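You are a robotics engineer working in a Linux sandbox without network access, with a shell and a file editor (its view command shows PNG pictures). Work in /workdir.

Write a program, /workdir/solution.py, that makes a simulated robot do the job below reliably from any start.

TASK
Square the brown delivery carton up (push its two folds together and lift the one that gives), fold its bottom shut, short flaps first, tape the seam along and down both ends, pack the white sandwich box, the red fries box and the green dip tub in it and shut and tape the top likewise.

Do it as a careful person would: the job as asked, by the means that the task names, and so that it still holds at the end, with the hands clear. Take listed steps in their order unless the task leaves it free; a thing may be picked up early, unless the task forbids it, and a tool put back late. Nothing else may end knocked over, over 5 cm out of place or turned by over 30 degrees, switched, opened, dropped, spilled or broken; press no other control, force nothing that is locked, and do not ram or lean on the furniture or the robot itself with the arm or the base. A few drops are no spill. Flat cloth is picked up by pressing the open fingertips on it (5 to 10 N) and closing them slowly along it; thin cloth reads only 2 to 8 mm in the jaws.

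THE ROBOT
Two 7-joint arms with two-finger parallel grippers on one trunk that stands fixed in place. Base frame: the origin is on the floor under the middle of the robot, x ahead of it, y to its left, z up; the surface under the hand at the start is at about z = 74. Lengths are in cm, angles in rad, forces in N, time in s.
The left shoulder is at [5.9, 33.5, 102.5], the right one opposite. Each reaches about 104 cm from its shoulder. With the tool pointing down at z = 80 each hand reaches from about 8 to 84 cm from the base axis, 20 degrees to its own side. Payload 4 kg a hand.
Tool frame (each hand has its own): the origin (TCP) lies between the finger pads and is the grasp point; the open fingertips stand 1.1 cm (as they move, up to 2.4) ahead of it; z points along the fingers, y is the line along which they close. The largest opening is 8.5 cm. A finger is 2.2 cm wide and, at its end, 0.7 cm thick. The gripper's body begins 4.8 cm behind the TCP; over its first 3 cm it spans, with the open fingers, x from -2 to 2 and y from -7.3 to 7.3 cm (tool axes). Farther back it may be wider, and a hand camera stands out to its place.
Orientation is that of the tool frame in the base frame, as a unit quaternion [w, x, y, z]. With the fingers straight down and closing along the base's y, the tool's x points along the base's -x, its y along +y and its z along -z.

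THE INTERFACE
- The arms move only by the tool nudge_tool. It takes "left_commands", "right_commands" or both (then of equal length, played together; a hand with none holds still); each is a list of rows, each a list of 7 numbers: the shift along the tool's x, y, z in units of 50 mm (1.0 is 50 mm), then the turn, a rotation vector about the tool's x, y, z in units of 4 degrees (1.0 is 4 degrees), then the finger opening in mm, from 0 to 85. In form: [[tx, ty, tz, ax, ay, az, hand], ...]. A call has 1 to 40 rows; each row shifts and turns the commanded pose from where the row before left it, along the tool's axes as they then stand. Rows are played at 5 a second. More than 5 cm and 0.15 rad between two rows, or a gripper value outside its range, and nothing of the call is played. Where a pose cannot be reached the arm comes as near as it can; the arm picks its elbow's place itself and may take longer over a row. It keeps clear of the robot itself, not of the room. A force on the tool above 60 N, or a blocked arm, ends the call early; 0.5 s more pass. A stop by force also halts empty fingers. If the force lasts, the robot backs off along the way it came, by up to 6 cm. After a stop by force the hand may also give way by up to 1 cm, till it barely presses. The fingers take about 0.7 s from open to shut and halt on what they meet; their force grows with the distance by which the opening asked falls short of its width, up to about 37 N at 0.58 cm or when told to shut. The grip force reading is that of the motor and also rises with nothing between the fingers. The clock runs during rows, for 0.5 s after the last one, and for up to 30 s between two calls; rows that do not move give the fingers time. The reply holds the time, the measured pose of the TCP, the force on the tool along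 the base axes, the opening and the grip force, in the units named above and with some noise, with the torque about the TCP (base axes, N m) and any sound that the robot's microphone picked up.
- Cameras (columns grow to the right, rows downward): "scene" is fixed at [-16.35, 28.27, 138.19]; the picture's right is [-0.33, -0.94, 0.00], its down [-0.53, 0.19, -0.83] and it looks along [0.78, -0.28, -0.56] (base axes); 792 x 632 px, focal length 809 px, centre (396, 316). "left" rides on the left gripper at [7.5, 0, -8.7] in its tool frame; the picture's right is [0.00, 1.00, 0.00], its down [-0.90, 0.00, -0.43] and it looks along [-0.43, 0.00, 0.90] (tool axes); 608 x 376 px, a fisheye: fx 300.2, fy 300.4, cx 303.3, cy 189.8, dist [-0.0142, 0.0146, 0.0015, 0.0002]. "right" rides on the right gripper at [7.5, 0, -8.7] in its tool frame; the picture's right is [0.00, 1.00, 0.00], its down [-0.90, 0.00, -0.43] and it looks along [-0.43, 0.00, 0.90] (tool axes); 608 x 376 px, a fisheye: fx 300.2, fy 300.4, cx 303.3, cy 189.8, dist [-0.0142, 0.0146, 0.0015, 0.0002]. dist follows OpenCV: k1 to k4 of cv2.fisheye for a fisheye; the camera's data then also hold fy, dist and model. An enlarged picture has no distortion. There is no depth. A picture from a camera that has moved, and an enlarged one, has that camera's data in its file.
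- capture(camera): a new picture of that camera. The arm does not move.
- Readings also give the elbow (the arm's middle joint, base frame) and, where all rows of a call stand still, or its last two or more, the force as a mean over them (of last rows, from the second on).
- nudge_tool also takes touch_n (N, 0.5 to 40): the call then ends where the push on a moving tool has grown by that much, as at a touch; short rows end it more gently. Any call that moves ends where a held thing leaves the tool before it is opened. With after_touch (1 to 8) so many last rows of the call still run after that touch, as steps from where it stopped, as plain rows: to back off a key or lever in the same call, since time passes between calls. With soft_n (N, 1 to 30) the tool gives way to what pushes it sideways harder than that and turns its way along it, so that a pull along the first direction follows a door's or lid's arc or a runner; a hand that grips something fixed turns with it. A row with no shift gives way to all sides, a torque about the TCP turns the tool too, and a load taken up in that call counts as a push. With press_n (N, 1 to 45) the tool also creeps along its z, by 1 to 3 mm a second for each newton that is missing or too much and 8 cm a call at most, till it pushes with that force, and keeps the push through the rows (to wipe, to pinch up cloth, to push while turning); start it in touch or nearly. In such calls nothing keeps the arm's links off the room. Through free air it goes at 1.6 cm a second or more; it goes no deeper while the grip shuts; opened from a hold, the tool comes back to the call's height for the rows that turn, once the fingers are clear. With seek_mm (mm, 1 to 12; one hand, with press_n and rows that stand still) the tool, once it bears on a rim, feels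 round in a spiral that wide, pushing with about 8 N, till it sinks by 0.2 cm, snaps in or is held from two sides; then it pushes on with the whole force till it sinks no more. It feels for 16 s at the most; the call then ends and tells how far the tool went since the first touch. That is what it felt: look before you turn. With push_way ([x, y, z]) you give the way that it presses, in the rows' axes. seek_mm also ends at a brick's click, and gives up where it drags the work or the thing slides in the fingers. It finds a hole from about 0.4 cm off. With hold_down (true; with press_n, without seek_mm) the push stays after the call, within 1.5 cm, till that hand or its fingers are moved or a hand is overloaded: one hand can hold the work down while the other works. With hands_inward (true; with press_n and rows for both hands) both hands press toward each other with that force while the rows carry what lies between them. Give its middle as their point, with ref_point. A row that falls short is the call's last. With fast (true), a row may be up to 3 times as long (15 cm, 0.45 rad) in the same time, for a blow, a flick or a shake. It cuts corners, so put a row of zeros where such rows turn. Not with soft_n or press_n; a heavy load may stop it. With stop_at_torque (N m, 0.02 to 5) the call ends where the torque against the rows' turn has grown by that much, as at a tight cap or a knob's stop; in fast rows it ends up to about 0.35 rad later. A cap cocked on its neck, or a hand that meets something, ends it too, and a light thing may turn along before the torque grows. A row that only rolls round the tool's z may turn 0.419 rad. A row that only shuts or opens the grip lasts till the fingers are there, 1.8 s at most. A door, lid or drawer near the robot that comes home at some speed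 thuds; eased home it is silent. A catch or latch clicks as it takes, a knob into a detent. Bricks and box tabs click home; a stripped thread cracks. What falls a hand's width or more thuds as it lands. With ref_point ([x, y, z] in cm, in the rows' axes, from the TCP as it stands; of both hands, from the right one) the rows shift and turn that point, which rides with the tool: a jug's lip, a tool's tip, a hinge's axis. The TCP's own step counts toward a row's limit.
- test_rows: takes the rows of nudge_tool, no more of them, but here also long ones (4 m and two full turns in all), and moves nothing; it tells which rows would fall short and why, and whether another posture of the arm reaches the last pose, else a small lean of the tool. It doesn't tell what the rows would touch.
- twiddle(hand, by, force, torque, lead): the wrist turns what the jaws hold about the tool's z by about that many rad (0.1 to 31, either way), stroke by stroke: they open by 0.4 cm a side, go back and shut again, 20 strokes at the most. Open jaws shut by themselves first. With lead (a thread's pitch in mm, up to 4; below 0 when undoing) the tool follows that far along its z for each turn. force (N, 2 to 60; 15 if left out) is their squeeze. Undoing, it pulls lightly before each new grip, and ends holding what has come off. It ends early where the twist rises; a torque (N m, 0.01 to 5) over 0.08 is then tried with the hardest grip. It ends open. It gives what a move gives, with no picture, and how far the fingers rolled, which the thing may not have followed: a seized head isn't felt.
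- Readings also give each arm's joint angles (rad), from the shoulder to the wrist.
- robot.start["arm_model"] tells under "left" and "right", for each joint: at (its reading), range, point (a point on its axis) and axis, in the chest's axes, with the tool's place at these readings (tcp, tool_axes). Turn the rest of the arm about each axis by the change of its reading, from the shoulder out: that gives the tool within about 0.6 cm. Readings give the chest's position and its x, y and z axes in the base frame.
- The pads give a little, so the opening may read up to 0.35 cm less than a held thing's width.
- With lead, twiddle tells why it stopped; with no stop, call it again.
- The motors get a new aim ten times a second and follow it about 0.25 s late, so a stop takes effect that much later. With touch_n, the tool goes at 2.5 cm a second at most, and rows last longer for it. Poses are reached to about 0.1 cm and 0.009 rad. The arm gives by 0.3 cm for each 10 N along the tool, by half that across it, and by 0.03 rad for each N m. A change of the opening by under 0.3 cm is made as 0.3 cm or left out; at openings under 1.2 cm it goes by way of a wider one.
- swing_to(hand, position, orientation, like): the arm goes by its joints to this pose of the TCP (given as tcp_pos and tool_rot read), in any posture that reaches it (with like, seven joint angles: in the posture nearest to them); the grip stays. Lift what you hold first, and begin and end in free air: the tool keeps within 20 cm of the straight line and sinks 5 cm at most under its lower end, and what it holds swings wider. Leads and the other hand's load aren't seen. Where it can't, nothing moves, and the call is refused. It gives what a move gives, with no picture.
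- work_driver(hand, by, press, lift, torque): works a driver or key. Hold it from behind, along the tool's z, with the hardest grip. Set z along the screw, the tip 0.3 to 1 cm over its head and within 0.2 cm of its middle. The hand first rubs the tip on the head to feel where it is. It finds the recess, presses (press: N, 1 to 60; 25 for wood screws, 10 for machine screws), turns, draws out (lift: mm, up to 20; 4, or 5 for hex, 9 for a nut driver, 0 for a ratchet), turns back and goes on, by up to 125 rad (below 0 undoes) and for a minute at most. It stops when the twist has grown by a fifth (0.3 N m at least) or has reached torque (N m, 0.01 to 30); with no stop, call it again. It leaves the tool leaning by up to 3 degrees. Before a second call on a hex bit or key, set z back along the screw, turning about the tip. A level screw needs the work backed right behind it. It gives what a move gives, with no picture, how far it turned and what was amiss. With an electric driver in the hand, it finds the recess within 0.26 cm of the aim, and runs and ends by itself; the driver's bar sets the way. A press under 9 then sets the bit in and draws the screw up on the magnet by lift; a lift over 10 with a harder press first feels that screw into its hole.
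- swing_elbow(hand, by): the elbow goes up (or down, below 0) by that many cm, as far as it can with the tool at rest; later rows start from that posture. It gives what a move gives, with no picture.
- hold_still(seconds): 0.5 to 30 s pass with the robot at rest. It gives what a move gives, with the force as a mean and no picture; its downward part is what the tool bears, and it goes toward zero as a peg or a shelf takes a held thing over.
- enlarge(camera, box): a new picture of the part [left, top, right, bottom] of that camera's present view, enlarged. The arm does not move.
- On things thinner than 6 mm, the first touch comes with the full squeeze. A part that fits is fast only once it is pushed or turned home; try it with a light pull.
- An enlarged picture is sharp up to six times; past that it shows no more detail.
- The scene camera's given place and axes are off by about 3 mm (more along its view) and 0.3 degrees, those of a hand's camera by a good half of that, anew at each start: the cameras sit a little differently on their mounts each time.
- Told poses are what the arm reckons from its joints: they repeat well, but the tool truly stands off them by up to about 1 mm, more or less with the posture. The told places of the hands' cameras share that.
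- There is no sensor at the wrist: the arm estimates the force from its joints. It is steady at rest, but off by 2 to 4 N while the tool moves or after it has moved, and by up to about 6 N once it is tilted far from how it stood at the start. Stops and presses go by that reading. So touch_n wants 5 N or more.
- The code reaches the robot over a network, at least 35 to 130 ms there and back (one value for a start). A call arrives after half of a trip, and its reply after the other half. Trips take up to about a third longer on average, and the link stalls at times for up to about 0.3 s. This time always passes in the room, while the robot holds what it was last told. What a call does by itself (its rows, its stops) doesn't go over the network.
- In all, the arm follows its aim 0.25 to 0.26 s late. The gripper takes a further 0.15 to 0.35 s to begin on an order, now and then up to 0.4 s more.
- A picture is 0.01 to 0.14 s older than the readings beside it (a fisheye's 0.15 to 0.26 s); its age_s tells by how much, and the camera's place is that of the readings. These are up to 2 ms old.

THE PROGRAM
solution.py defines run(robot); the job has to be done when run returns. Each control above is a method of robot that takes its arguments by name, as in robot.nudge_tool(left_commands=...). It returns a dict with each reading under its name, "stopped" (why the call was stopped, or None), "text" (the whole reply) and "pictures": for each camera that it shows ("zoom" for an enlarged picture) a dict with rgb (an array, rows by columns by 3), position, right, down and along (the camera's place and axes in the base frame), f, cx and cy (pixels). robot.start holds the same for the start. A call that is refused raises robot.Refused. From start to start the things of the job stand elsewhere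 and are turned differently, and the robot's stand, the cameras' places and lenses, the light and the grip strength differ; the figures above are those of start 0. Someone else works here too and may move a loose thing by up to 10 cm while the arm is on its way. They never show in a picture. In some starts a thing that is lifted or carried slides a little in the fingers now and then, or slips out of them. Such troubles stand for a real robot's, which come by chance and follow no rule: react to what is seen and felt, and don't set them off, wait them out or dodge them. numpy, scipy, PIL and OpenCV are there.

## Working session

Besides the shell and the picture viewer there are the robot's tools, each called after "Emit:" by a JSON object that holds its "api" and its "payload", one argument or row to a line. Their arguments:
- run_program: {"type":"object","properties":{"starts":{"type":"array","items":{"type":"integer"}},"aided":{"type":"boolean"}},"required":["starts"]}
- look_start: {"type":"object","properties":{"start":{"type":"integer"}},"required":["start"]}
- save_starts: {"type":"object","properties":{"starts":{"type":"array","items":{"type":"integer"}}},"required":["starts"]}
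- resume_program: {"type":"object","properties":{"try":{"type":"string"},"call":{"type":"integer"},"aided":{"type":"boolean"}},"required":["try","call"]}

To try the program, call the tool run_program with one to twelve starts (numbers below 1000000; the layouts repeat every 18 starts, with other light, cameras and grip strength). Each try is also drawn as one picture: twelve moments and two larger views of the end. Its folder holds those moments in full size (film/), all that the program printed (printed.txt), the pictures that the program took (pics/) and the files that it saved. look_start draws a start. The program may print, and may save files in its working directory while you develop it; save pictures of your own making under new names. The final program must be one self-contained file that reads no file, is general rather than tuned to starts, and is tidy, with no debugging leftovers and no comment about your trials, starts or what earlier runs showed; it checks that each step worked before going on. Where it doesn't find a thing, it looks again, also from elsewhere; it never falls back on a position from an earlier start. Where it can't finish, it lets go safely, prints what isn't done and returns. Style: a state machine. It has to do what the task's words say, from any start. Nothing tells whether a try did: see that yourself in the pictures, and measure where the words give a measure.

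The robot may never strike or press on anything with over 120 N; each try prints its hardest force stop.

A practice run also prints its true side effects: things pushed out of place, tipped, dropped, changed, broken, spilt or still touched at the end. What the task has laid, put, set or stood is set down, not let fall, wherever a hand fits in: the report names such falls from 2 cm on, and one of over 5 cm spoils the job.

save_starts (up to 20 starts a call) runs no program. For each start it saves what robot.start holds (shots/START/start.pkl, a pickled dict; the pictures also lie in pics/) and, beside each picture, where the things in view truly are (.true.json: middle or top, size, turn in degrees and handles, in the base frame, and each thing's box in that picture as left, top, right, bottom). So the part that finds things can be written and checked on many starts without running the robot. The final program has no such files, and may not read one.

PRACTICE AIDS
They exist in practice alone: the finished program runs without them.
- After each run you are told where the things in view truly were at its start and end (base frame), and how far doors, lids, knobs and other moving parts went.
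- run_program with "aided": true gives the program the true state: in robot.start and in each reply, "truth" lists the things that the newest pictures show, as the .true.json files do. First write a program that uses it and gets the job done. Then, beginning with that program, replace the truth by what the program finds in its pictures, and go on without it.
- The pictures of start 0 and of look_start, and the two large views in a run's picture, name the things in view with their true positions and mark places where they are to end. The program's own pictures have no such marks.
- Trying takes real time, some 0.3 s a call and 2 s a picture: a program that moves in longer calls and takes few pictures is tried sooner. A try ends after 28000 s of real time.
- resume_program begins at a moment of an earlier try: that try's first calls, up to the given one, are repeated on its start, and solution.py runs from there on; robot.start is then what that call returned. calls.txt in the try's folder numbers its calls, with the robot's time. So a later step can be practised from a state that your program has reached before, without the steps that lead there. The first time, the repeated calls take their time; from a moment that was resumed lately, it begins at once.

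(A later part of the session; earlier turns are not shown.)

```bash
cd /workdir && wc -l src/* && cat src/10_geometry* src/20_arms*
```

```text
  163 src/10_geometry.py
  313 src/20_arms.py
  294 src/30_eyes.py
  306 src/40_poses.py
  566 src/50_job.py
 1642 total
"""Square a flat carton, tape its bottom, turn it over, pack it and tape its top.

Lengths are in cm, angles in degrees, finger openings in mm. The carton's own axes are x along its
length (to the robot's right), y away from the robot and z up from the table.
"""
import re
from collections import Counter, namedtuple
from functools import lru_cache
from itertools import product

import cv2
import numpy as np
from scipy.spatial.transform import Rotation

X, Y, Z = np.eye(3)
HANDS = ('left', 'right')
SIDE = {'left': -1, 'right': 1}
SHOULDER = {'left': np.array([5.9, 33.5, 102.5]), 'right': np.array([5.9, -33.5, 102.5])}
TABLE = 74.0
WRIST = 31.0                    # from the TCP back to the wrist's centre
FOLDED, REACH = 27.0, 70.0      # least and most from the shoulder to the wrist's centre
LADEN = 66.0                    # the most at which the arm lifts the tape gun

HALF_LENGTH, HALF_WIDTH = 12.4, 8.9     # the carton, outside
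HALF_WALL, FLAP = 5.05, 8.5
MIDDLE = (8.9, 13.6, 8.9, 5.3)  # height of the walls' middle after 0 to 3 quarter turns
LYING, BOTTOM_UP, ON_ITS_SIDE, UPRIGHT = range(4)
FLOOR = 0.8                     # of the carton, inside
BOARD = 1.2                     # thickness of the board under the food
FLAT = 2                        # angle between the walls of the flat carton

CARTON, GUN, SANDWICH, FRIES, TUB = 'carton', 'tape gun', 'sandwich box', 'fries box', 'dip tub'
SIZE = {SANDWICH: (13.5, 5.6, 4.3), FRIES: (10.5, 5.4, 4.0), TUB: (5.2, 5.2, 3.8)}
# Berths in the carton, best first: x when lowered and when let go. The fries box shoves the sandwich box aside.
STOWAGE = {SANDWICH: [(-4.2, -4.2)], FRIES: [(4.2, -0.3), (-4.2, -4.2)], TUB: [(6.8, 6.8)]}

# The tape gun as it lies: origin at the roll's middle, x from the handle to the nose, z up.
GUN_HEIGHT, HANDLE = 3.0, 2.2
GUN_GRIP = np.array([-9.3, -2.8, 0.0])
ROLLER = np.array([10.5, -6.0, 0.0])
TAIL = 4.6                      # how far the roller goes down the carton's ends


# The carton's quarter turns, the angle between its walls, and how far its upper flaps are folded in.
Shape = namedtuple('Shape', 'turns shear short near far', defaults=[90, 0, 0, 0])


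class Trouble(Exception):
    """A step did not work."""


class Slip(Trouble):
    """A thing has left the fingers."""

    def __init__(self, thing, place):
        super().__init__(f'the {thing} slipped out of the fingers')
        self.thing, self.place = thing, place


class OutOfReach(Trouble):
    """An arm fell short of its way."""


# ---------------------------------------------------------------------------------------- geometry

def vec(x, y, z):
    return np.array([x, y, z], float)


def unit(v):
    return v / np.linalg.norm(v)


def cos_sin(angle):
    return np.cos(np.radians(angle)), np.sin(np.radians(angle))


def heading(v):
    return np.degrees(np.arctan2(v[1], v[0]))


def wrap(angle, period=360):
    return (angle + period / 2) % period - period / 2


def rot(axis, angle):
    return Rotation.from_rotvec(unit(axis) * np.radians(angle)).as_matrix()


def turn_between(first, second):
    """Rotation vector (rad), in the axes of the first orientation, that leads to the second."""
    return Rotation.from_matrix(first.T @ second).as_rotvec()


def aimed(along, camera):
    """Tool axes with the fingers along one direction and the camera toward another."""
    z = unit(along)
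    x = unit(camera - (camera @ z) * z)
    return np.column_stack([x, np.cross(z, x), z])


def excess(value):
    return np.maximum(value, 0)


def outside(points, half_x, half_y):
    """Distance of points, given in a rectangle's axes, from its outline; below 0 inside."""
    dx, dy = np.abs(points[..., 0]) - half_x, np.abs(points[..., 1]) - half_y
    return np.hypot(excess(dx), excess(dy)) + np.minimum(np.maximum(dx, dy), 0)


class Pose(namedtuple('Pose', 'p R grip', defaults=[None])):
    """A place and axes, with the finger opening if they are a tool's."""

    @staticmethod
    def on_table(x, y, yaw, height=0.0):
        return Pose(vec(x, y, TABLE + height), rot(Z, yaw))

    @property
    def yaw(self):
        return heading(self.R[:, 0])

    @property
    def wrist(self):
        return self.p - WRIST * self.R[:, 2]

    def __matmul__(self, other):
        return Pose(self.point(other.p), self.R @ other.R, other.grip)

    def inverse(self):
        return Pose(-self.R.T @ self.p, self.R.T)

    def point(self, local):
        return self.p + np.asarray(local) @ self.R.T

    def local(self, point):
        return (point - self.p) @ self.R

    def moved(self, shift):
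        return self._replace(p=self.p + shift)

    def opened(self, grip):
        return self._replace(grip=grip)

    def toward(self, other, share):
        turn = Rotation.from_rotvec(share * turn_between(self.R, other.R)).as_matrix()
        return Pose(self.p + share * (other.p - self.p), self.R @ turn, other.grip)

    def gap(self, other):
        """Distance and angle to another pose."""
        return np.linalg.norm(other.p - self.p), np.degrees(np.linalg.norm(turn_between(self.R, other.R)))


def stretch(hand, pose):
    return np.linalg.norm(pose.wrist - SHOULDER[hand])


def within_reach(hand, pose, reach=REACH - 3):
    """The pose, drawn level toward the shoulder or away from it as far as the arm needs."""
    arm = pose.wrist - SHOULDER[hand]
    level = np.hypot(arm[0], arm[1])
    least, most = np.sqrt(np.maximum(np.array([FOLDED, reach]) ** 2 - arm[2] ** 2, [100, 900]))
    return pose.moved((np.clip(level, least, most) / level - 1) * vec(arm[0], arm[1], 0))
# -------------------------------------------------------------------------------------------- arms

def chain(*links):
    """Rows of centre and radius of the balls that cover rods, each given by its ends and its radius."""
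    return np.array([[*centre, radius] for a, b, radius in links
                     for centre in np.linspace(a, b, 2 + int(1.3 * np.linalg.norm(b - a) / radius))])


def placed(balls, pose):
    return np.column_stack([pose.point(balls[:, :3]), balls[:, 3]])


def hand_balls(width):
    """The hand up to the wrist, in the tool's axes."""
    links = [(-WRIST * Z, -12 * Z, 5.0), (vec(-3, 0, -10), vec(8, 0, -10), 3.0), (vec(5.5, -3, -16), vec(5.5, 3, -16), 3.2)]
    for side in (-1, 1):
        pad, knuckle = vec(0, side * (width / 2 + 0.6), -2), vec(0, side * (4.2 + 0.175 * width), -6)
        links += [(pad + 3.4 * Z, pad, 1.5), (pad - Z, knuckle, 2.2), (knuckle, -9 * Z, 2.6), (pad - Z, -8 * Z, 2.0)]
    return chain(*links)


def thing_balls(name):
    """A thing that is carried, in its own axes."""
    if name == GUN:
        return chain((vec(-18, -2.8, 0), vec(-6, -2.8, 0), 2.5), (0 * X, 0.1 * X, 7.0), (vec(6, -3, 0), ROLLER, 4.0))
    length, width, height = SIZE[name]
    end = vec(max(length / 2 - 2, 0.1), 0, 0)
    return chain((height / 2 * Z - end, height / 2 * Z + end, 4.0))


class Linkage:
    """The joints of one arm, after the model that the robot gives. It takes many postures at once."""

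    ELBOW_IN = {'left': -0.7, 'right': 0.4}     # the left elbow leaves room for the arm with the tape gun

    def __init__(self, start, hand):
        model = {key: np.array(value, float) for key, value in start['arm_model'][hand].items()}
        chest = Pose(np.array(start['chest position'], float), np.array(start['chest axes'], float).T)
        self.hand, self.rest, self.ends = hand, model['at'], model['range'][:, 1] - 0.02
        self.points, self.axes = chest.point(model['point']), model['axis'] @ chest.R.T
        self.tool = chest @ Pose(model['tcp'], Rotation.from_matrix(model['tool_axes'].T).as_matrix())

    def forward(self, joints):
        """The tool's places and axes, and a point on and the way of each joint's axis."""
        place, frame, points, axes = np.zeros((len(joints), 3)), np.tile(np.eye(3), (len(joints), 1, 1)), [], []
        for point, axis, angles in zip(self.points, self.axes, (joints - self.rest).T):
            points.append(place + frame @ point)
            axes.append(frame @ axis)
            frame = frame @ Rotation.from_rotvec(np.outer(angles, axis)).as_matrix()
            place = points[-1] - frame @ point
        return place + frame @ self.tool.p, frame @ self.tool.R, np.stack(points, 1), np.stack(axes, 1)

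    def poses(self, joints):
        return [Pose(*pair) for pair in zip(*self.forward(joints)[:2])]

    def approach(self, joints, goal, rounds):
        """The nearest postures that reach the goal, and by how much they miss it."""
        for _ in range(rounds):
            place, frame, points, axes = self.forward(joints)
            miss = np.hstack([(goal.p - place) / 30, Rotation.from_matrix(goal.R @ frame.swapaxes(1, 2)).as_rotvec()])
            rates = np.dstack([np.cross(axes, place[:, None] - points) / 30, axes])
            step = (rates @ np.linalg.solve(rates.swapaxes(1, 2) @ rates + 0.002 * np.eye(6), miss[..., None]))[..., 0]
            joints = np.clip(joints + step / np.maximum(2.5 * np.abs(step).max(1, keepdims=True), 1), -self.ends, self.ends)
        return joints, np.linalg.norm(miss, axis=1)

    def strain(self, joints, way):
        """How badly the postures suit a way: joints near their ends, a straight wrist, an elbow turned in."""
        worst = np.zeros(len(joints))
        for goal in way:
            joints, miss = self.approach(joints, goal, 3)
            tight = excess(np.array([0.6, 0.3, 0.6, 0.1, 0.7, 0.3, 0.6]) - self.ends + np.abs(joints)).sum(1)
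            elbow = excess(joints[:, 2] - self.ELBOW_IN[self.hand]) + excess(-1.3 - joints[:, 2]) + 2 * excess(joints[:, 1] - 1.3)
            straight = excess(0.35 - np.abs(joints[:, 5]))
            worst = np.maximum(worst, 60 * excess(miss - 0.005) + 4 * tight + 1.5 * elbow + 5 * straight)
        return worst

    def best_posture(self, now, way):
        """The posture at the start of a way that suits it best, and its strain."""
        bearing = SIDE[self.hand] * np.radians(heading(way[0].wrist - SHOULDER[self.hand]))
        seeds = [[bearing + 0.6 * elbow, 0.7, elbow, 1.6, roll, bend, spin] for elbow, roll, bend, spin in
                 product((-1.2, -0.6, 0, 0.6, 1.2), (-1, 1), (-0.9, 0.9), (-2, 0, 2))]
        joints, miss = self.approach(np.array([now, *seeds]), way[0], 25)
        joints = joints[(miss < miss.min() + 0.004)]
        strain = self.strain(joints, way) + 10 * excess(-joints[:, 3])
        best = np.argmin(strain + 0.06 * np.abs(joints - now).max(1))
        return joints[best], strain[best]

    def legs(self, start, end):
        """Postures that cut a swing into pieces in which the tool goes fairly straight."""
        places = self.forward(np.linspace(start, end, 9))[0]
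        bow = np.linalg.norm(places - np.linspace(places[0], places[-1], 9), axis=1).max()
        if bow < 14 and places[:, 2].min() > places[[0, -1], 2].min() - 3:
            return [end]
        return self.legs(start, (start + end) / 2) + self.legs((start + end) / 2, end)


def in_steps(starts, ways, step, turn):
    """The hands' ways as rows of poses, the same number for each hand."""
    rows, last = [], starts
    for index in range(max(map(len, ways.values()))):
        goals = {hand: way[min(index, len(way) - 1)] for hand, way in ways.items()}
        goals = {hand: goal.opened(last[hand].grip) if goal.grip is None else goal for hand, goal in goals.items()}
        need = max(max(np.array(last[hand].gap(goal)) / (step, turn)) for hand, goal in goals.items())
        count = max(1, int(np.ceil(need - 1e-6)))
        rows += [{hand: last[hand].toward(goal, k / count) for hand, goal in goals.items()} for k in range(1, count + 1)]
        last = goals
    return rows


def listed(way):
    return [way] if isinstance(way, Pose) else list(way)


class Arms:
    """Moves the hands through absolute poses and keeps the newest readings."""

    def __init__(self, robot, clearance):
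        self.robot, self.clearance = robot, clearance
        self.reading = robot.start
        self.linkage = {hand: Linkage(robot.start, hand) for hand in HANDS}
        self.aim = {hand: self.pose(hand).opened(min(85.0, 10 * self.width(hand))) for hand in HANDS}
        self.carrying = dict.fromkeys(HANDS)
        self.held = dict.fromkeys(HANDS)    # the tool, in the axes of the thing that it carries
        self.heard = ''

    def pose(self, hand):
        w, x, y, z = self.reading[hand + '_tool_rot']
        return Pose(np.array(self.reading[hand + '_tcp_pos'], float), Rotation.from_quat([x, y, z, w]).as_matrix())

    def joints(self, hand):
        return np.array(self.reading[hand + '_joint angles'], float)

    def force(self, hand):
        return np.array(self.reading[hand + '_ft_force'], float)

    def width(self, hand):
        return self.reading[hand + '_width']

    def lag(self, hand):
        """How far a load keeps the tool from its aim."""
        return self.pose(hand).p - self.aim[hand].p

    def spread(self, box):
        """How far the carton keeps the hands apart."""
        return (self.lag('right') - self.lag('left')) @ box.R[:, 0]

    def squeeze(self, box):
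        """The mean force with which the hands push the carton's ends together."""
        return (self.force('right') - self.force('left')) @ box.R[:, 0] / 2

    def balls(self, hand):
        """Rows of centre and radius of balls that cover an arm."""
        tool, elbow = self.pose(hand), np.array(self.reading[hand + '_elbow'])
        return np.vstack([chain((SHOULDER[hand], elbow, 6.5), (elbow, tool.wrist, 6.0)), placed(hand_balls(self.width(hand)), tool)])

    def load(self, hand):
        """The same for what a hand carries, in the tool's axes."""
        return placed(thing_balls(self.carrying[hand]), self.held[hand].inverse()) if self.carrying[hand] else np.zeros((0, 4))

    def settle(self, *hands):
        """Take the measured poses for the aims."""
        for hand in hands:
            self.aim[hand] = self.pose(hand).opened(self.aim[hand].grip)

    def wait(self, seconds):
        self.reading = self.robot.hold_still(seconds=seconds)

    def move(self, step=3.0, turn=8.0, hold=0, touch=None, **ways):
        """Lead hands through a pose or a list of poses each. Tells whether a touch of the given force ended it."""
        rows = in_steps(self.aim, {hand: listed(way) for hand, way in ways.items()}, step, turn)
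        rows += rows[-1:] * hold
        self.heard = ''
        while rows:
            if any(self.aim[hand].gap(goal)[0] > 4.9 or self.aim[hand].gap(goal)[1] > 8.5 for hand, goal in rows[0].items()):
                rows[:1] = in_steps(self.aim, {hand: [goal] for hand, goal in rows[0].items()}, step, turn)
            played, stop = self._play(rows[:40], **({'touch_n': touch} if touch else {}))
            if stop and 'as was asked' in stop:
                return True
            if stop and 'left the tool' not in stop:
                raise Trouble(f'an arm was stopped: {stop}')
            self._check_loads(stop)
            for hand, goal in rows[played - 1].items():
                distance, angle = self.aim[hand].gap(goal)
                if not stop and (distance > 1.5 or angle > 6):
                    raise OutOfReach(f'the {hand} arm does not get there')
            rows = rows[played:]
        return False

    def shift(self, step=3.0, **shifts):
        self.move(step=step, **{hand: self.aim[hand].moved(shift) for hand, shift in shifts.items()})

    def set_fingers(self, hand, opening):
        self.move(hold=3, **{hand: self.aim[hand].opened(opening)})

    def grasp(self, hand, width, squeeze):
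        """Shut the fingers on a thing of about that width, by some mm more than it lets them. Tells if it is there."""
        for _ in range(5):
            self.set_fingers(hand, max(0, 10 * width - squeeze))
            width = self.width(hand)
            if self.gripping(hand):
                return True
        return False

    def gripping(self, hand):
        return self.width(hand) > max(1.0, self.aim[hand].grip / 10 + 0.2)

    def travel(self, **ways):
        """Go through free air to the first pose of each way, into a posture that suits the rest of it."""
        arcs, swings = {}, {}
        for hand, way in ways.items():
            way, linkage, now = listed(way), self.linkage[hand], self.joints(hand)
            arc = self._arc(hand, way[0])
            strain = linkage.strain(now[None], self._dense(hand, self.aim[hand], arc + way[1:]))[0]
            posture, least = linkage.best_posture(now, self._dense(hand, way[0], way)) if strain > 0.5 else (None, 0)
            if strain < least + 0.7:
                arcs[hand] = arc
            else:
                swings[hand] = posture
        try:
            if arcs:
                self.move(step=4.0, hold=2, **arcs)
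        except OutOfReach:
            for hand in arcs:
                way = listed(ways[hand])
                swings[hand] = self.linkage[hand].best_posture(self.joints(hand), self._dense(hand, way[0], way))[0]
        for hand, posture in swings.items():
            self._swing(hand, posture, listed(ways[hand])[0])
        self.settle(*ways)

    @staticmethod
    def _dense(hand, start, way):
        return [row[hand] for row in in_steps({hand: start}, {hand: way}, 5.0, 12.0)]

    def _risk(self, hand, poses):
        """How near a hand and its load come to the things and to the other arm at these poses."""
        own, other = np.vstack([hand_balls(self.width(hand)), self.load(hand)]), HANDS[hand == 'left']
        balls = np.vstack([placed(own, pose) for pose in poses])
        others = np.vstack([self.balls(other), placed(self.load(other), self.pose(other))])
        apart = (np.linalg.norm(balls[:, None, :3] - others[:, :3], axis=2) - others[:, 3]).min(1)
        room = np.minimum(self.clearance(balls[:, :3]), apart) - balls[:, 3]
        return np.mean(excess(2.5 - room.reshape(len(poses), -1).min(1)) ** 2)

    def _arc(self, hand, goal):
        """The way to the goal, bowed up or toward the shoulder as far as the things in between need."""
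        start, shares = self.aim[hand], np.linspace(0, 1, 13)[1:]
        inward = unit((SHOULDER[hand] - (start.p + goal.p) / 2) * vec(1, 1, 0))
        bows = [(up, back) for up, back in product((0, 4, 9, 16), (0, 6, 14)) if up + back < 2 * max(start.gap(goal))] or [(0, 0)]

        def arc(up, back):
            way = [start.toward(goal, share).moved(min(1, 4 * share, 4 - 4 * share) * (up * Z + back * inward)) for share in shares]
            return [within_reach(hand, pose, REACH - 1) for pose in way[:-1]] + [goal]

        return arc(*min(bows, key=lambda bow: self._risk(hand, arc(*bow)) + 0.01 * sum(bow)))

    def _swing(self, hand, posture, goal):
        """Go by the joints, with the arm raised or turned aside as far as the things in between need."""
        linkage, now = self.linkage[hand], self.joints(hand)

        def corners(aside, up):
            detour = np.array([aside, -up, 0, 0, 0, 0, 0])
            return [now, now + detour + 0.1 * (posture - now), posture + detour - 0.1 * (posture - now), posture]

        def risk(detour):
            path = np.vstack([np.linspace(a, b, 12) for a, b in zip(corners(*detour), corners(*detour)[1:])])
            return self._risk(hand, linkage.poses(path)) + 0.3 * np.abs(detour).sum() + 9 * excess(np.abs(path) - linkage.ends - 0.02).max()

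        detour = min(product((0, -0.25, 0.25, -0.5), (0, 0.15, 0.3, 0.5)), key=risk)
        stations = corners(*detour) if any(detour) else [now, posture]
        legs = [leg for a, b in zip(stations, stations[1:]) for leg in linkage.legs(a, b)]
        for joints, tool in zip(legs, linkage.poses(np.array(legs))[:-1] + [goal]):
            self._leg(hand, joints, tool)
        self.move(hold=2, **{hand: self.aim[hand].opened(goal.grip)})

    def _leg(self, hand, joints, tool):
        """One swing, in halves if the robot finds no way."""
        x, y, z, w = Rotation.from_matrix(tool.R).as_quat()
        try:
            self.reading = self.robot.swing_to(hand=hand, position=tool.p.tolist(), orientation=[w, x, y, z], like=joints.tolist())
        except self.robot.Refused:
            middle = (self.joints(hand) + joints) / 2
            if np.abs(middle - joints).max() < 0.1:
                raise
            self._leg(hand, middle, self.linkage[hand].poses(middle[None])[0])
            self._leg(hand, joints, tool)
            return
        self.settle(hand)
        self._check_loads(self.reading['stopped'])
        if self.pose(hand).gap(tool)[0] > 1.5:
            raise OutOfReach(f'the {hand} arm does not get there')

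    def _check_loads(self, stop):
        for hand, thing in self.carrying.items():
            if thing and (not self.gripping(hand) or stop and 'left the tool' in stop and hand in stop):
                self.carrying[hand] = None
                raise Slip(thing, self.pose(hand) @ self.held[hand].inverse())

    def _play(self, rows, **order):
        """One call. Tells how many rows were played, and why it was stopped."""
        for hand in rows[0]:
            commands = order[hand + '_commands'] = []
            for last, pose in zip([self.aim[hand]] + [row[hand] for row in rows], (row[hand] for row in rows)):
                turn = turn_between(last.R, pose.R) / np.radians(4)
                commands.append([*map(float, (*last.local(pose.p) / 5, *turn, pose.grip))])
        self.reading = self.robot.nudge_tool(**order)
        text, stop = self.reading['text'], self.reading['stopped']
        self.heard += ' '.join(line for line in text.splitlines() if line.startswith('heard'))
        short = dict(re.findall(r'(left|right) hand out of reach.*?row (\d+)', text))
        played = min(map(int, [*short.values(), *re.findall(r'row (\d+)', stop or '')[:1], len(rows)]))
        self.aim.update(rows[played - 1])
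        self.settle(*short)
        if stop:
            self.settle(*(HANDS if 'measured one' in stop else rows[0]))
        return played, stop
```

```bash
cd /workdir && cat src/30_eyes*
```

```text
# ------------------------------------------------------------------------------ models of the things
# A model maps a colour to the convex solids that show it; a solid is an array of points on its edges.

def prism(outline, depth, cuts=3):
    """The solid that a polygon sweeps along a vector."""
    ring = np.concatenate([np.linspace(a, b, cuts, endpoint=False) for a, b in zip(outline, np.roll(outline, -1, 0))])
    return np.concatenate([ring, ring + depth])


def block(length, width, low, high, middle=(0, 0)):
    corners = [vec(middle[0] + i * length / 2, middle[1] + j * width / 2, low) for i, j in ((1, 1), (-1, 1), (-1, -1), (1, -1))]
    return prism(np.array(corners), (high - low) * Z)


def drum(*rims):
    """A round solid from pairs of radius and height."""
    return np.array([vec(r * c, r * s, z) for r, z in rims for c, s in map(cos_sin, range(0, 360, 15))])


@lru_cache(None)
def carton_model(shape):
    c, s = cos_sin(shape.shear)
    top = vec(17 * c, 0, 0.4 + 17 * s)
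    folds = [vec(-12.2, 0, -8.7), vec(12.2, 0, -8.7), vec(12.2, 0, -8.7) + top, vec(-12.2, 0, -8.7) + top]
    near, far = (shape.near, shape.far) if shape.turns == BOTTOM_UP else (shape.far, shape.near)
    upper = (near, shape.short, far, shape.short)
    ends = {-1: upper if shape.turns <= BOTTOM_UP else (90,) * 4, 1: upper if shape.turns == UPRIGHT else (0,) * 4}
    panels = []
    for index, (a, b) in enumerate(zip(folds, folds[1:] + folds[:1])):
        along = unit(b - a)
        inward = np.cross(along, Y)
        rim = HALF_WALL * Y
        panels.append(prism(np.array([a - rim, b - rim, b + rim, a + rim]) - 0.2 * inward, 0.4 * inward, 6))
        for end, angles in ends.items():
            c, s = cos_sin(angles[index])
            reach, normal = FLAP * (c * end * Y + s * inward), c * inward - s * end * Y
            p, q = a + end * rim + 0.5 * along, b + end * rim - 0.5 * along
            panels.append(prism(np.array([p, q, q + reach, p + reach]) - 0.2 * normal, 0.4 * normal, 6))
    stance = Pose(MIDDLE[shape.turns] * Z, rot(X, -90 * shape.turns))
    return {'brown': [stance.point(panel) for panel in panels]}


MODELS = {GUN: {'red': [block(13, 2.2, -1.4, 1.4, (-12.5, -2.8))], 'hub': [drum((3.6, 2.5))],
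                'warm': [drum((5.4, -2.4), (5.4, 2.4))]},
          SANDWICH: {'print': [np.vstack([block(12.8, 5.0, 4.3, 4.3), block(9, 5.4, 2.4, 2.6)])]},
          FRIES: {'red': [block(10.5, 5.4, 0, 4.0)]},
          TUB: {'green': [drum((2.1, 0), (2.6, 3.4), (2.6, 3.8))]}}


# ------------------------------------------------------------------------------------------ seeing

def square(size):
    return np.ones((size, size), np.uint8)


def filled(mask, gap=3):
    """The convex hulls of a mask's patches, taken across small gaps."""
    mask = cv2.morphologyEx(mask.astype(np.uint8), cv2.MORPH_CLOSE, square(gap))
    for outline in cv2.findContours(mask, cv2.RETR_EXTERNAL, cv2.CHAIN_APPROX_SIMPLE)[0]:
        cv2.fillConvexPoly(mask, cv2.convexHull(outline), 1)
    return mask > 0


def colour_maps(rgb, scale):
    """For each of the things' colours a map, 1 where it shows and -1 where not; scale is in pixels a cm."""
    image = cv2.GaussianBlur(rgb.astype(np.float32), (0, 0), 0.8)
    high, low = image.max(2), image.min(2)
    grey = (high - low < 0.24 * high) & (high > 70) & (high < 245)
    cast = np.median(image[grey] / image[grey].mean(1, keepdims=True), 0) if grey.sum() > 2000 else np.ones(3)
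    burnt = np.clip((image - 240) / 12, 0, 1).max(2, keepdims=True)
    r, g, b = np.moveaxis(np.log((image + 6) / (cast + burnt * (1 - cast))), 2, 0)
    redness, yellowness = r - g, g - b
    brown = (yellowness > np.where(g > np.log(252), 0.07, 0.17)) & (redness > -0.04) & (redness < 1.1 * yellowness + 0.05)
    red = (redness > 0.3) & (redness > 2 * yellowness)
    green = (redness < -0.15) & (yellowness > 0.12)
    pinkness = (redness - 0.8 * excess(yellowness)).astype(np.float32)
    paper = cv2.dilate(low, square(7)) > 0.5 * np.percentile(low, 85)
    paper &= cv2.dilate(cv2.morphologyEx(filled(red).astype(np.uint8), cv2.MORPH_OPEN, square(int(2 * scale))), square(9)) == 0
    ink = cv2.morphologyEx(excess(pinkness), cv2.MORPH_TOPHAT, square(9)) * paper * high
    strokes = (ink > 5) & (cv2.blur(ink, (int(scale),) * 2) > 1.8)
    masks = {'brown': brown, 'warm': brown | red, 'red': filled(red), 'hub': filled(red), 'green': filled(green),
             'print': filled(strokes, int(1.3 * scale) | 1)}
    return {colour: mask.astype(np.float32) * 2 - 1 for colour, mask in masks.items()}


class View:
    """A picture without lens distortion, and for each colour a map: 1 seen, -1 not there, 0 hidden."""

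    def __init__(self, picture, arms):
        axes = np.column_stack([picture['right'], picture['down'], picture['along']])
        self.camera = Pose(np.array(picture['position'], float), axes)
        self.rgb, self.f = np.ascontiguousarray(picture['rgb']), picture['f']
        self.centre, self.weight = np.array([picture['cx'], picture['cy']]) - 0.5, 0.4
        masks = colour_maps(self.rgb, np.clip(0.8 * self.f * max(-axes[2, 2], 0.6) / max(self.camera.p[2] - TABLE - 5, 1), 5, 16))
        if picture.get('model') == 'fisheye':
            lens = np.array([[self.f, 0, self.centre[0]], [0, picture['fy'], self.centre[1]], [0, 0, 1]])
            self.f, self.centre, self.weight = 260, np.array([400.0, 240.0]), 1.0
            plain = np.array([[260, 0, 400], [0, 260, 240], [0, 0, 1.0]])
            maps = cv2.fisheye.initUndistortRectifyMap(lens, np.array(picture['dist'], float), np.eye(3), plain, (800, 480), cv2.CV_32FC1)
            self.rgb = cv2.remap(self.rgb, *maps, cv2.INTER_LINEAR)
            masks = {colour: cv2.remap(mask, *maps, cv2.INTER_LINEAR) for colour, mask in masks.items()}
        self.size = self.rgb.shape[:2]
        self.robot = self._balls(np.vstack([arms.balls(hand) for hand in HANDS]))
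        held = self._balls(np.vstack([placed(arms.load(hand), arms.pose(hand)) for hand in HANDS]))
        self.maps = {colour: np.where(held | self.robot & (mask < 0), 0, mask) for colour, mask in masks.items()}

    def project(self, points):
        """Pixels and depths."""
        local = self.camera.local(points)
        return self.centre + self.f * local[..., :2] / np.maximum(local[..., 2:], 0.1), local[..., 2]

    def sample(self, image, points):
        pixels = self.project(points)[0].astype(np.float32)
        values = cv2.remap(image, pixels.reshape(-1, *pixels.shape[-2:]), None, cv2.INTER_LINEAR)
        return values.reshape(pixels.shape[:-1] + image.shape[2:])

    def outline(self, solids, pose):
        mask = np.zeros(self.size, np.uint8)
        for solid in solids:
            pixels, depth = self.project(pose.point(solid))
            if np.count_nonzero(depth > 1.5) > 2:
                cv2.fillConvexPoly(mask, cv2.convexHull((16 * pixels[depth > 1.5]).astype(np.int32)), 1, shift=4)
        return mask

    def score(self, model, pose):
        return self.weight * sum(cv2.sumElems(cv2.copyTo(self.maps[colour], self.outline(solids, pose)))[0]
                                 for colour, solids in model.items())

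    def _balls(self, balls):
        mask = np.zeros(self.size, np.uint8)
        shell = np.array([unit(vec(*p)) for p in product((-1, 0, 1), repeat=3) if any(p)])
        for centre, radius in zip(balls[:, :3], balls[:, 3]):
            if self.camera.local(centre)[2] > 2 * radius or np.linalg.norm(centre - self.camera.p) > 16:
                mask |= self.outline([1.08 * radius * shell], Pose(centre, np.eye(3)))
        return mask > 0


def refine(views, model, pose, step=2.0, finest=0.06):
    """Slide and turn a model on the table till it covers the most of its colours."""
    def score(trial):
        return sum(view.score(model, trial) for view in views)

    radius = max(np.hypot(solid[:, 0], solid[:, 1]).max() for solids in model.values() for solid in solids)
    moves = sorted((m for m in product((-1, 0, 1), repeat=3) if 0 < np.abs(m).sum() < 3), key=lambda m: np.abs(m).sum())
    start, best = pose, score(pose)
    for _ in range(200):
        for x, y, turn in moves:
            trial = pose @ Pose(vec(x, y, 0) * step, rot(Z, 80 * turn * step / radius))
            value = score(trial)
            if value > best and np.linalg.norm(trial.p - start.p) < 12:
                best, pose = value, trial
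                break
        else:
            step /= 2
            if step < finest:
                break
    return pose, best


def agreement(views, model, pose):
    """Share of the model's outline that has its colours, share of the rim round it that has not, pixels seen."""
    totals = np.zeros((len(model), 4))
    for view, (index, (colour, solids)) in product(views, enumerate(model.items())):
        inner, evidence = view.outline(solids, pose), view.maps[colour]
        rim = cv2.dilate(inner, square(15)) > cv2.dilate(inner, square(7))
        totals[index] += [view.weight * np.count_nonzero(sign * evidence[part] > 0.1) for part in (inner > 0, rim) for sign in (1, -1)]
    hits, misses, spilt, clear = totals.T
    return (hits / (hits + misses + 1)).min(), clear[0] / (spilt[0] + clear[0] + 1), hits[0]


def search(views, model, middle, radius, yaws, spacing, keep=6):
    """The best few places on a grid round the middle, judged by points inside the model."""
    span = np.arange(-radius, radius + 0.01, spacing)
    grid = middle + np.stack(np.meshgrid(span, span, [0.0]), -1)[:, :, 0]
    rng = np.random.default_rng(0)
    points = {colour: np.concatenate([rng.dirichlet(np.full(len(solid), 2 / len(solid)), 36 // len(solids) + 1) @ solid for solid in solids])
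              for colour, solids in model.items()}
    colour, inner = next(iter(points.items()))
    near = np.max([view.sample(view.maps[colour], grid + inner[:, 2].mean() * Z) for view in views], 0)
    places = grid[cv2.dilate(near, square(5)) > 0][:30000]
    if not len(places):
        return []
    scores = np.array([sum(view.sample(view.maps[colour], places[:, None] + inner @ rot(Z, yaw).T).sum(1)
                           for view in views for colour, inner in points.items()) for yaw in yaws])
    found = []
    while len(found) < keep and np.isfinite(scores.max()):
        turn, index = np.unravel_index(scores.argmax(), scores.shape)
        found.append(Pose(places[index], rot(Z, yaws[turn])))
        scores[:, np.linalg.norm(places - places[index], axis=1) < 5] = -np.inf
    return found


def best_fit(views, model, starts):
    """The fit from any of the starting places that the pictures bear out best."""
    def merit(pose):
        inner, rim, pixels = agreement(views, model, pose)
        return (inner + rim) * min(1, pixels / 150) + 0.03 * np.log(pixels + 1)

    pose = max((refine(views, model, start, 1.0, 0.3)[0] for start in starts), key=merit)
    return refine(views, model, pose, 0.4)[0]


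class Eyes:
    """Finds the things in the three cameras' pictures."""

    def __init__(self, robot, arms):
        self.robot, self.arms = robot, arms
        self.views, self.taken = {}, None

    def look(self):
        """The views of the moment. A camera behind the tape gun shows nothing else."""
        if self.taken is not self.arms.reading:
            self.views, self.taken = {}, self.arms.reading
        cameras = [name for name in ('scene', *HANDS) if self.arms.carrying.get(name) != GUN]
        for name in cameras:
            if name not in self.views:
                self.views[name] = View(self.robot.capture(camera=name)['pictures'][name], self.arms)
        return [self.views[name] for name in cameras]

    def find(self, model, middle, radius, yaws, spacing, guess=None):
        """Where a model fits in all pictures or at least in one, or None; a guess that fits well saves the search."""
        views = self.look()
        if guess:
            pose = best_fit(views, model, [guess])
            inner, rim, pixels = agreement(views, model, pose)
            if inner > 0.85 and rim > 0.8 and pixels > 1000:
                return pose
        starts = search(views, model, middle, radius, yaws, spacing) + [guess] * bool(guess)
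        if starts:
            pose = best_fit(views, model, starts)
            for witnesses in (views, *([view] for view in views)):
                inner, rim, pixels = agreement(witnesses, model, pose)
                if inner > 0.68 and rim > 0.65 and pixels > 150:
                    return pose
        return None

    def survey(self):
        """All the things that are in view."""
        middle, found = vec(65, -10, TABLE), {}
        found[CARTON] = self.find(carton_model(Shape(LYING, FLAT)), middle, 45, np.arange(-150, 10, 10), 2.5)
        found[GUN] = self.find(MODELS[GUN], middle + GUN_HEIGHT * Z, 70, np.arange(-80, 120, 10), 1.2)
        found[FRIES] = self.find(MODELS[FRIES], middle + BOARD * Z, 70, np.arange(0, 180, 20), 1.2)
        if found[FRIES]:
            found[TUB] = self.find(MODELS[TUB], found[FRIES].p, 20, [0], 1.2)
            found[SANDWICH] = self.find(MODELS[SANDWICH], found[FRIES].p, 16, np.arange(0, 180, 20), 1.2)
        return {name: pose for name, pose in found.items() if pose}

    def table_edge(self, flat):
        """The table's near edge, as a pose whose y leads onto the table."""
        views = self.look()
        brightness = [np.log(cv2.GaussianBlur(view.rgb.max(2).astype(np.float32), (0, 0), 1) + 8) for view in views]
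        depths = np.arange(-32, -9, 0.25)
        strip = np.stack(np.meshgrid(np.arange(-40.0, 40), depths, [0.0]), -1)[:, :, 0]
        options = []
        for turn in range(-24, 25):
            frame, steps = flat @ Pose(0 * X, rot(Z, turn)), 0
            for view, image in zip(views, brightness):
                seen = np.abs(view.sample(view.maps['brown'], frame.point(strip))) > 0.99
                values = view.sample(image, frame.point(strip))
                steps = steps + (np.clip(values[6:] - values[:-6], -0.4, 0.6) * seen[6:] * seen[:-6]).sum(1)
            steps = np.convolve(steps, np.ones(5), 'same')
            options.append((steps.max(), frame @ Pose(depths[steps.argmax() + 3] * Y, np.eye(3))))
        return max(options, key=lambda option: option[0])[1]

    def carton(self, guess, shape):
        return self.find(carton_model(shape), guess.p, 14, guess.yaw + np.arange(-30, 31, 10), 2.0, guess)

    def likeliest(self, box, shapes):
        views = self.look()
        fits = {shape: refine(views, carton_model(shape), box, 2.0, 0.1) for shape in shapes}
        shape = max(shapes, key=lambda shape: fits[shape][1])
        return shape, fits[shape][0]

    def taped(self, box, deck):
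        """Whether a strip that is more orange than the card runs along the seam and down both ends."""
        stations = [(-HALF_LENGTH, -3), (-HALF_LENGTH, -1.5), *((x, 0) for x in range(-10, 11, 4)), (HALF_LENGTH, -1.5), (HALF_LENGTH, -3)]
        points = np.array([[vec(x, y, deck + z) for y in (-1.2, 1.2, -4.5, 4.5)] for x, z in stations])
        seen = np.zeros(len(stations), bool)
        for view, side in zip(self.look()[1:], (-1, 1)):
            image = np.log(cv2.GaussianBlur(view.rgb.astype(np.float32), (0, 0), 2) + 6)
            colours = view.sample(image, box.point(points))
            excess_red = colours[..., :1] - colours[..., 1:]
            contrast = excess_red[:, :2].mean(1) - excess_red[:, 2:].mean(1)
            seen |= (side * points[:, 0, 0] > -HALF_LENGTH) & (contrast > (0.04, 0.1)).any(1)
        return seen.all()

    def gun(self, guess):
        return self.find(MODELS[GUN], guess.p, 20, np.arange(0, 360, 10), 1.0, guess)

    def food(self, name, guess):
        if name != TUB:
            return self.find(MODELS[name], guess.p, 22, guess.yaw + np.arange(-90, 90, 15), 1.0, guess)
        seen = self.find(MODELS[TUB], guess.p, 22, [0], 1.0, guess)
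        return seen and seen._replace(R=guess.R)
```

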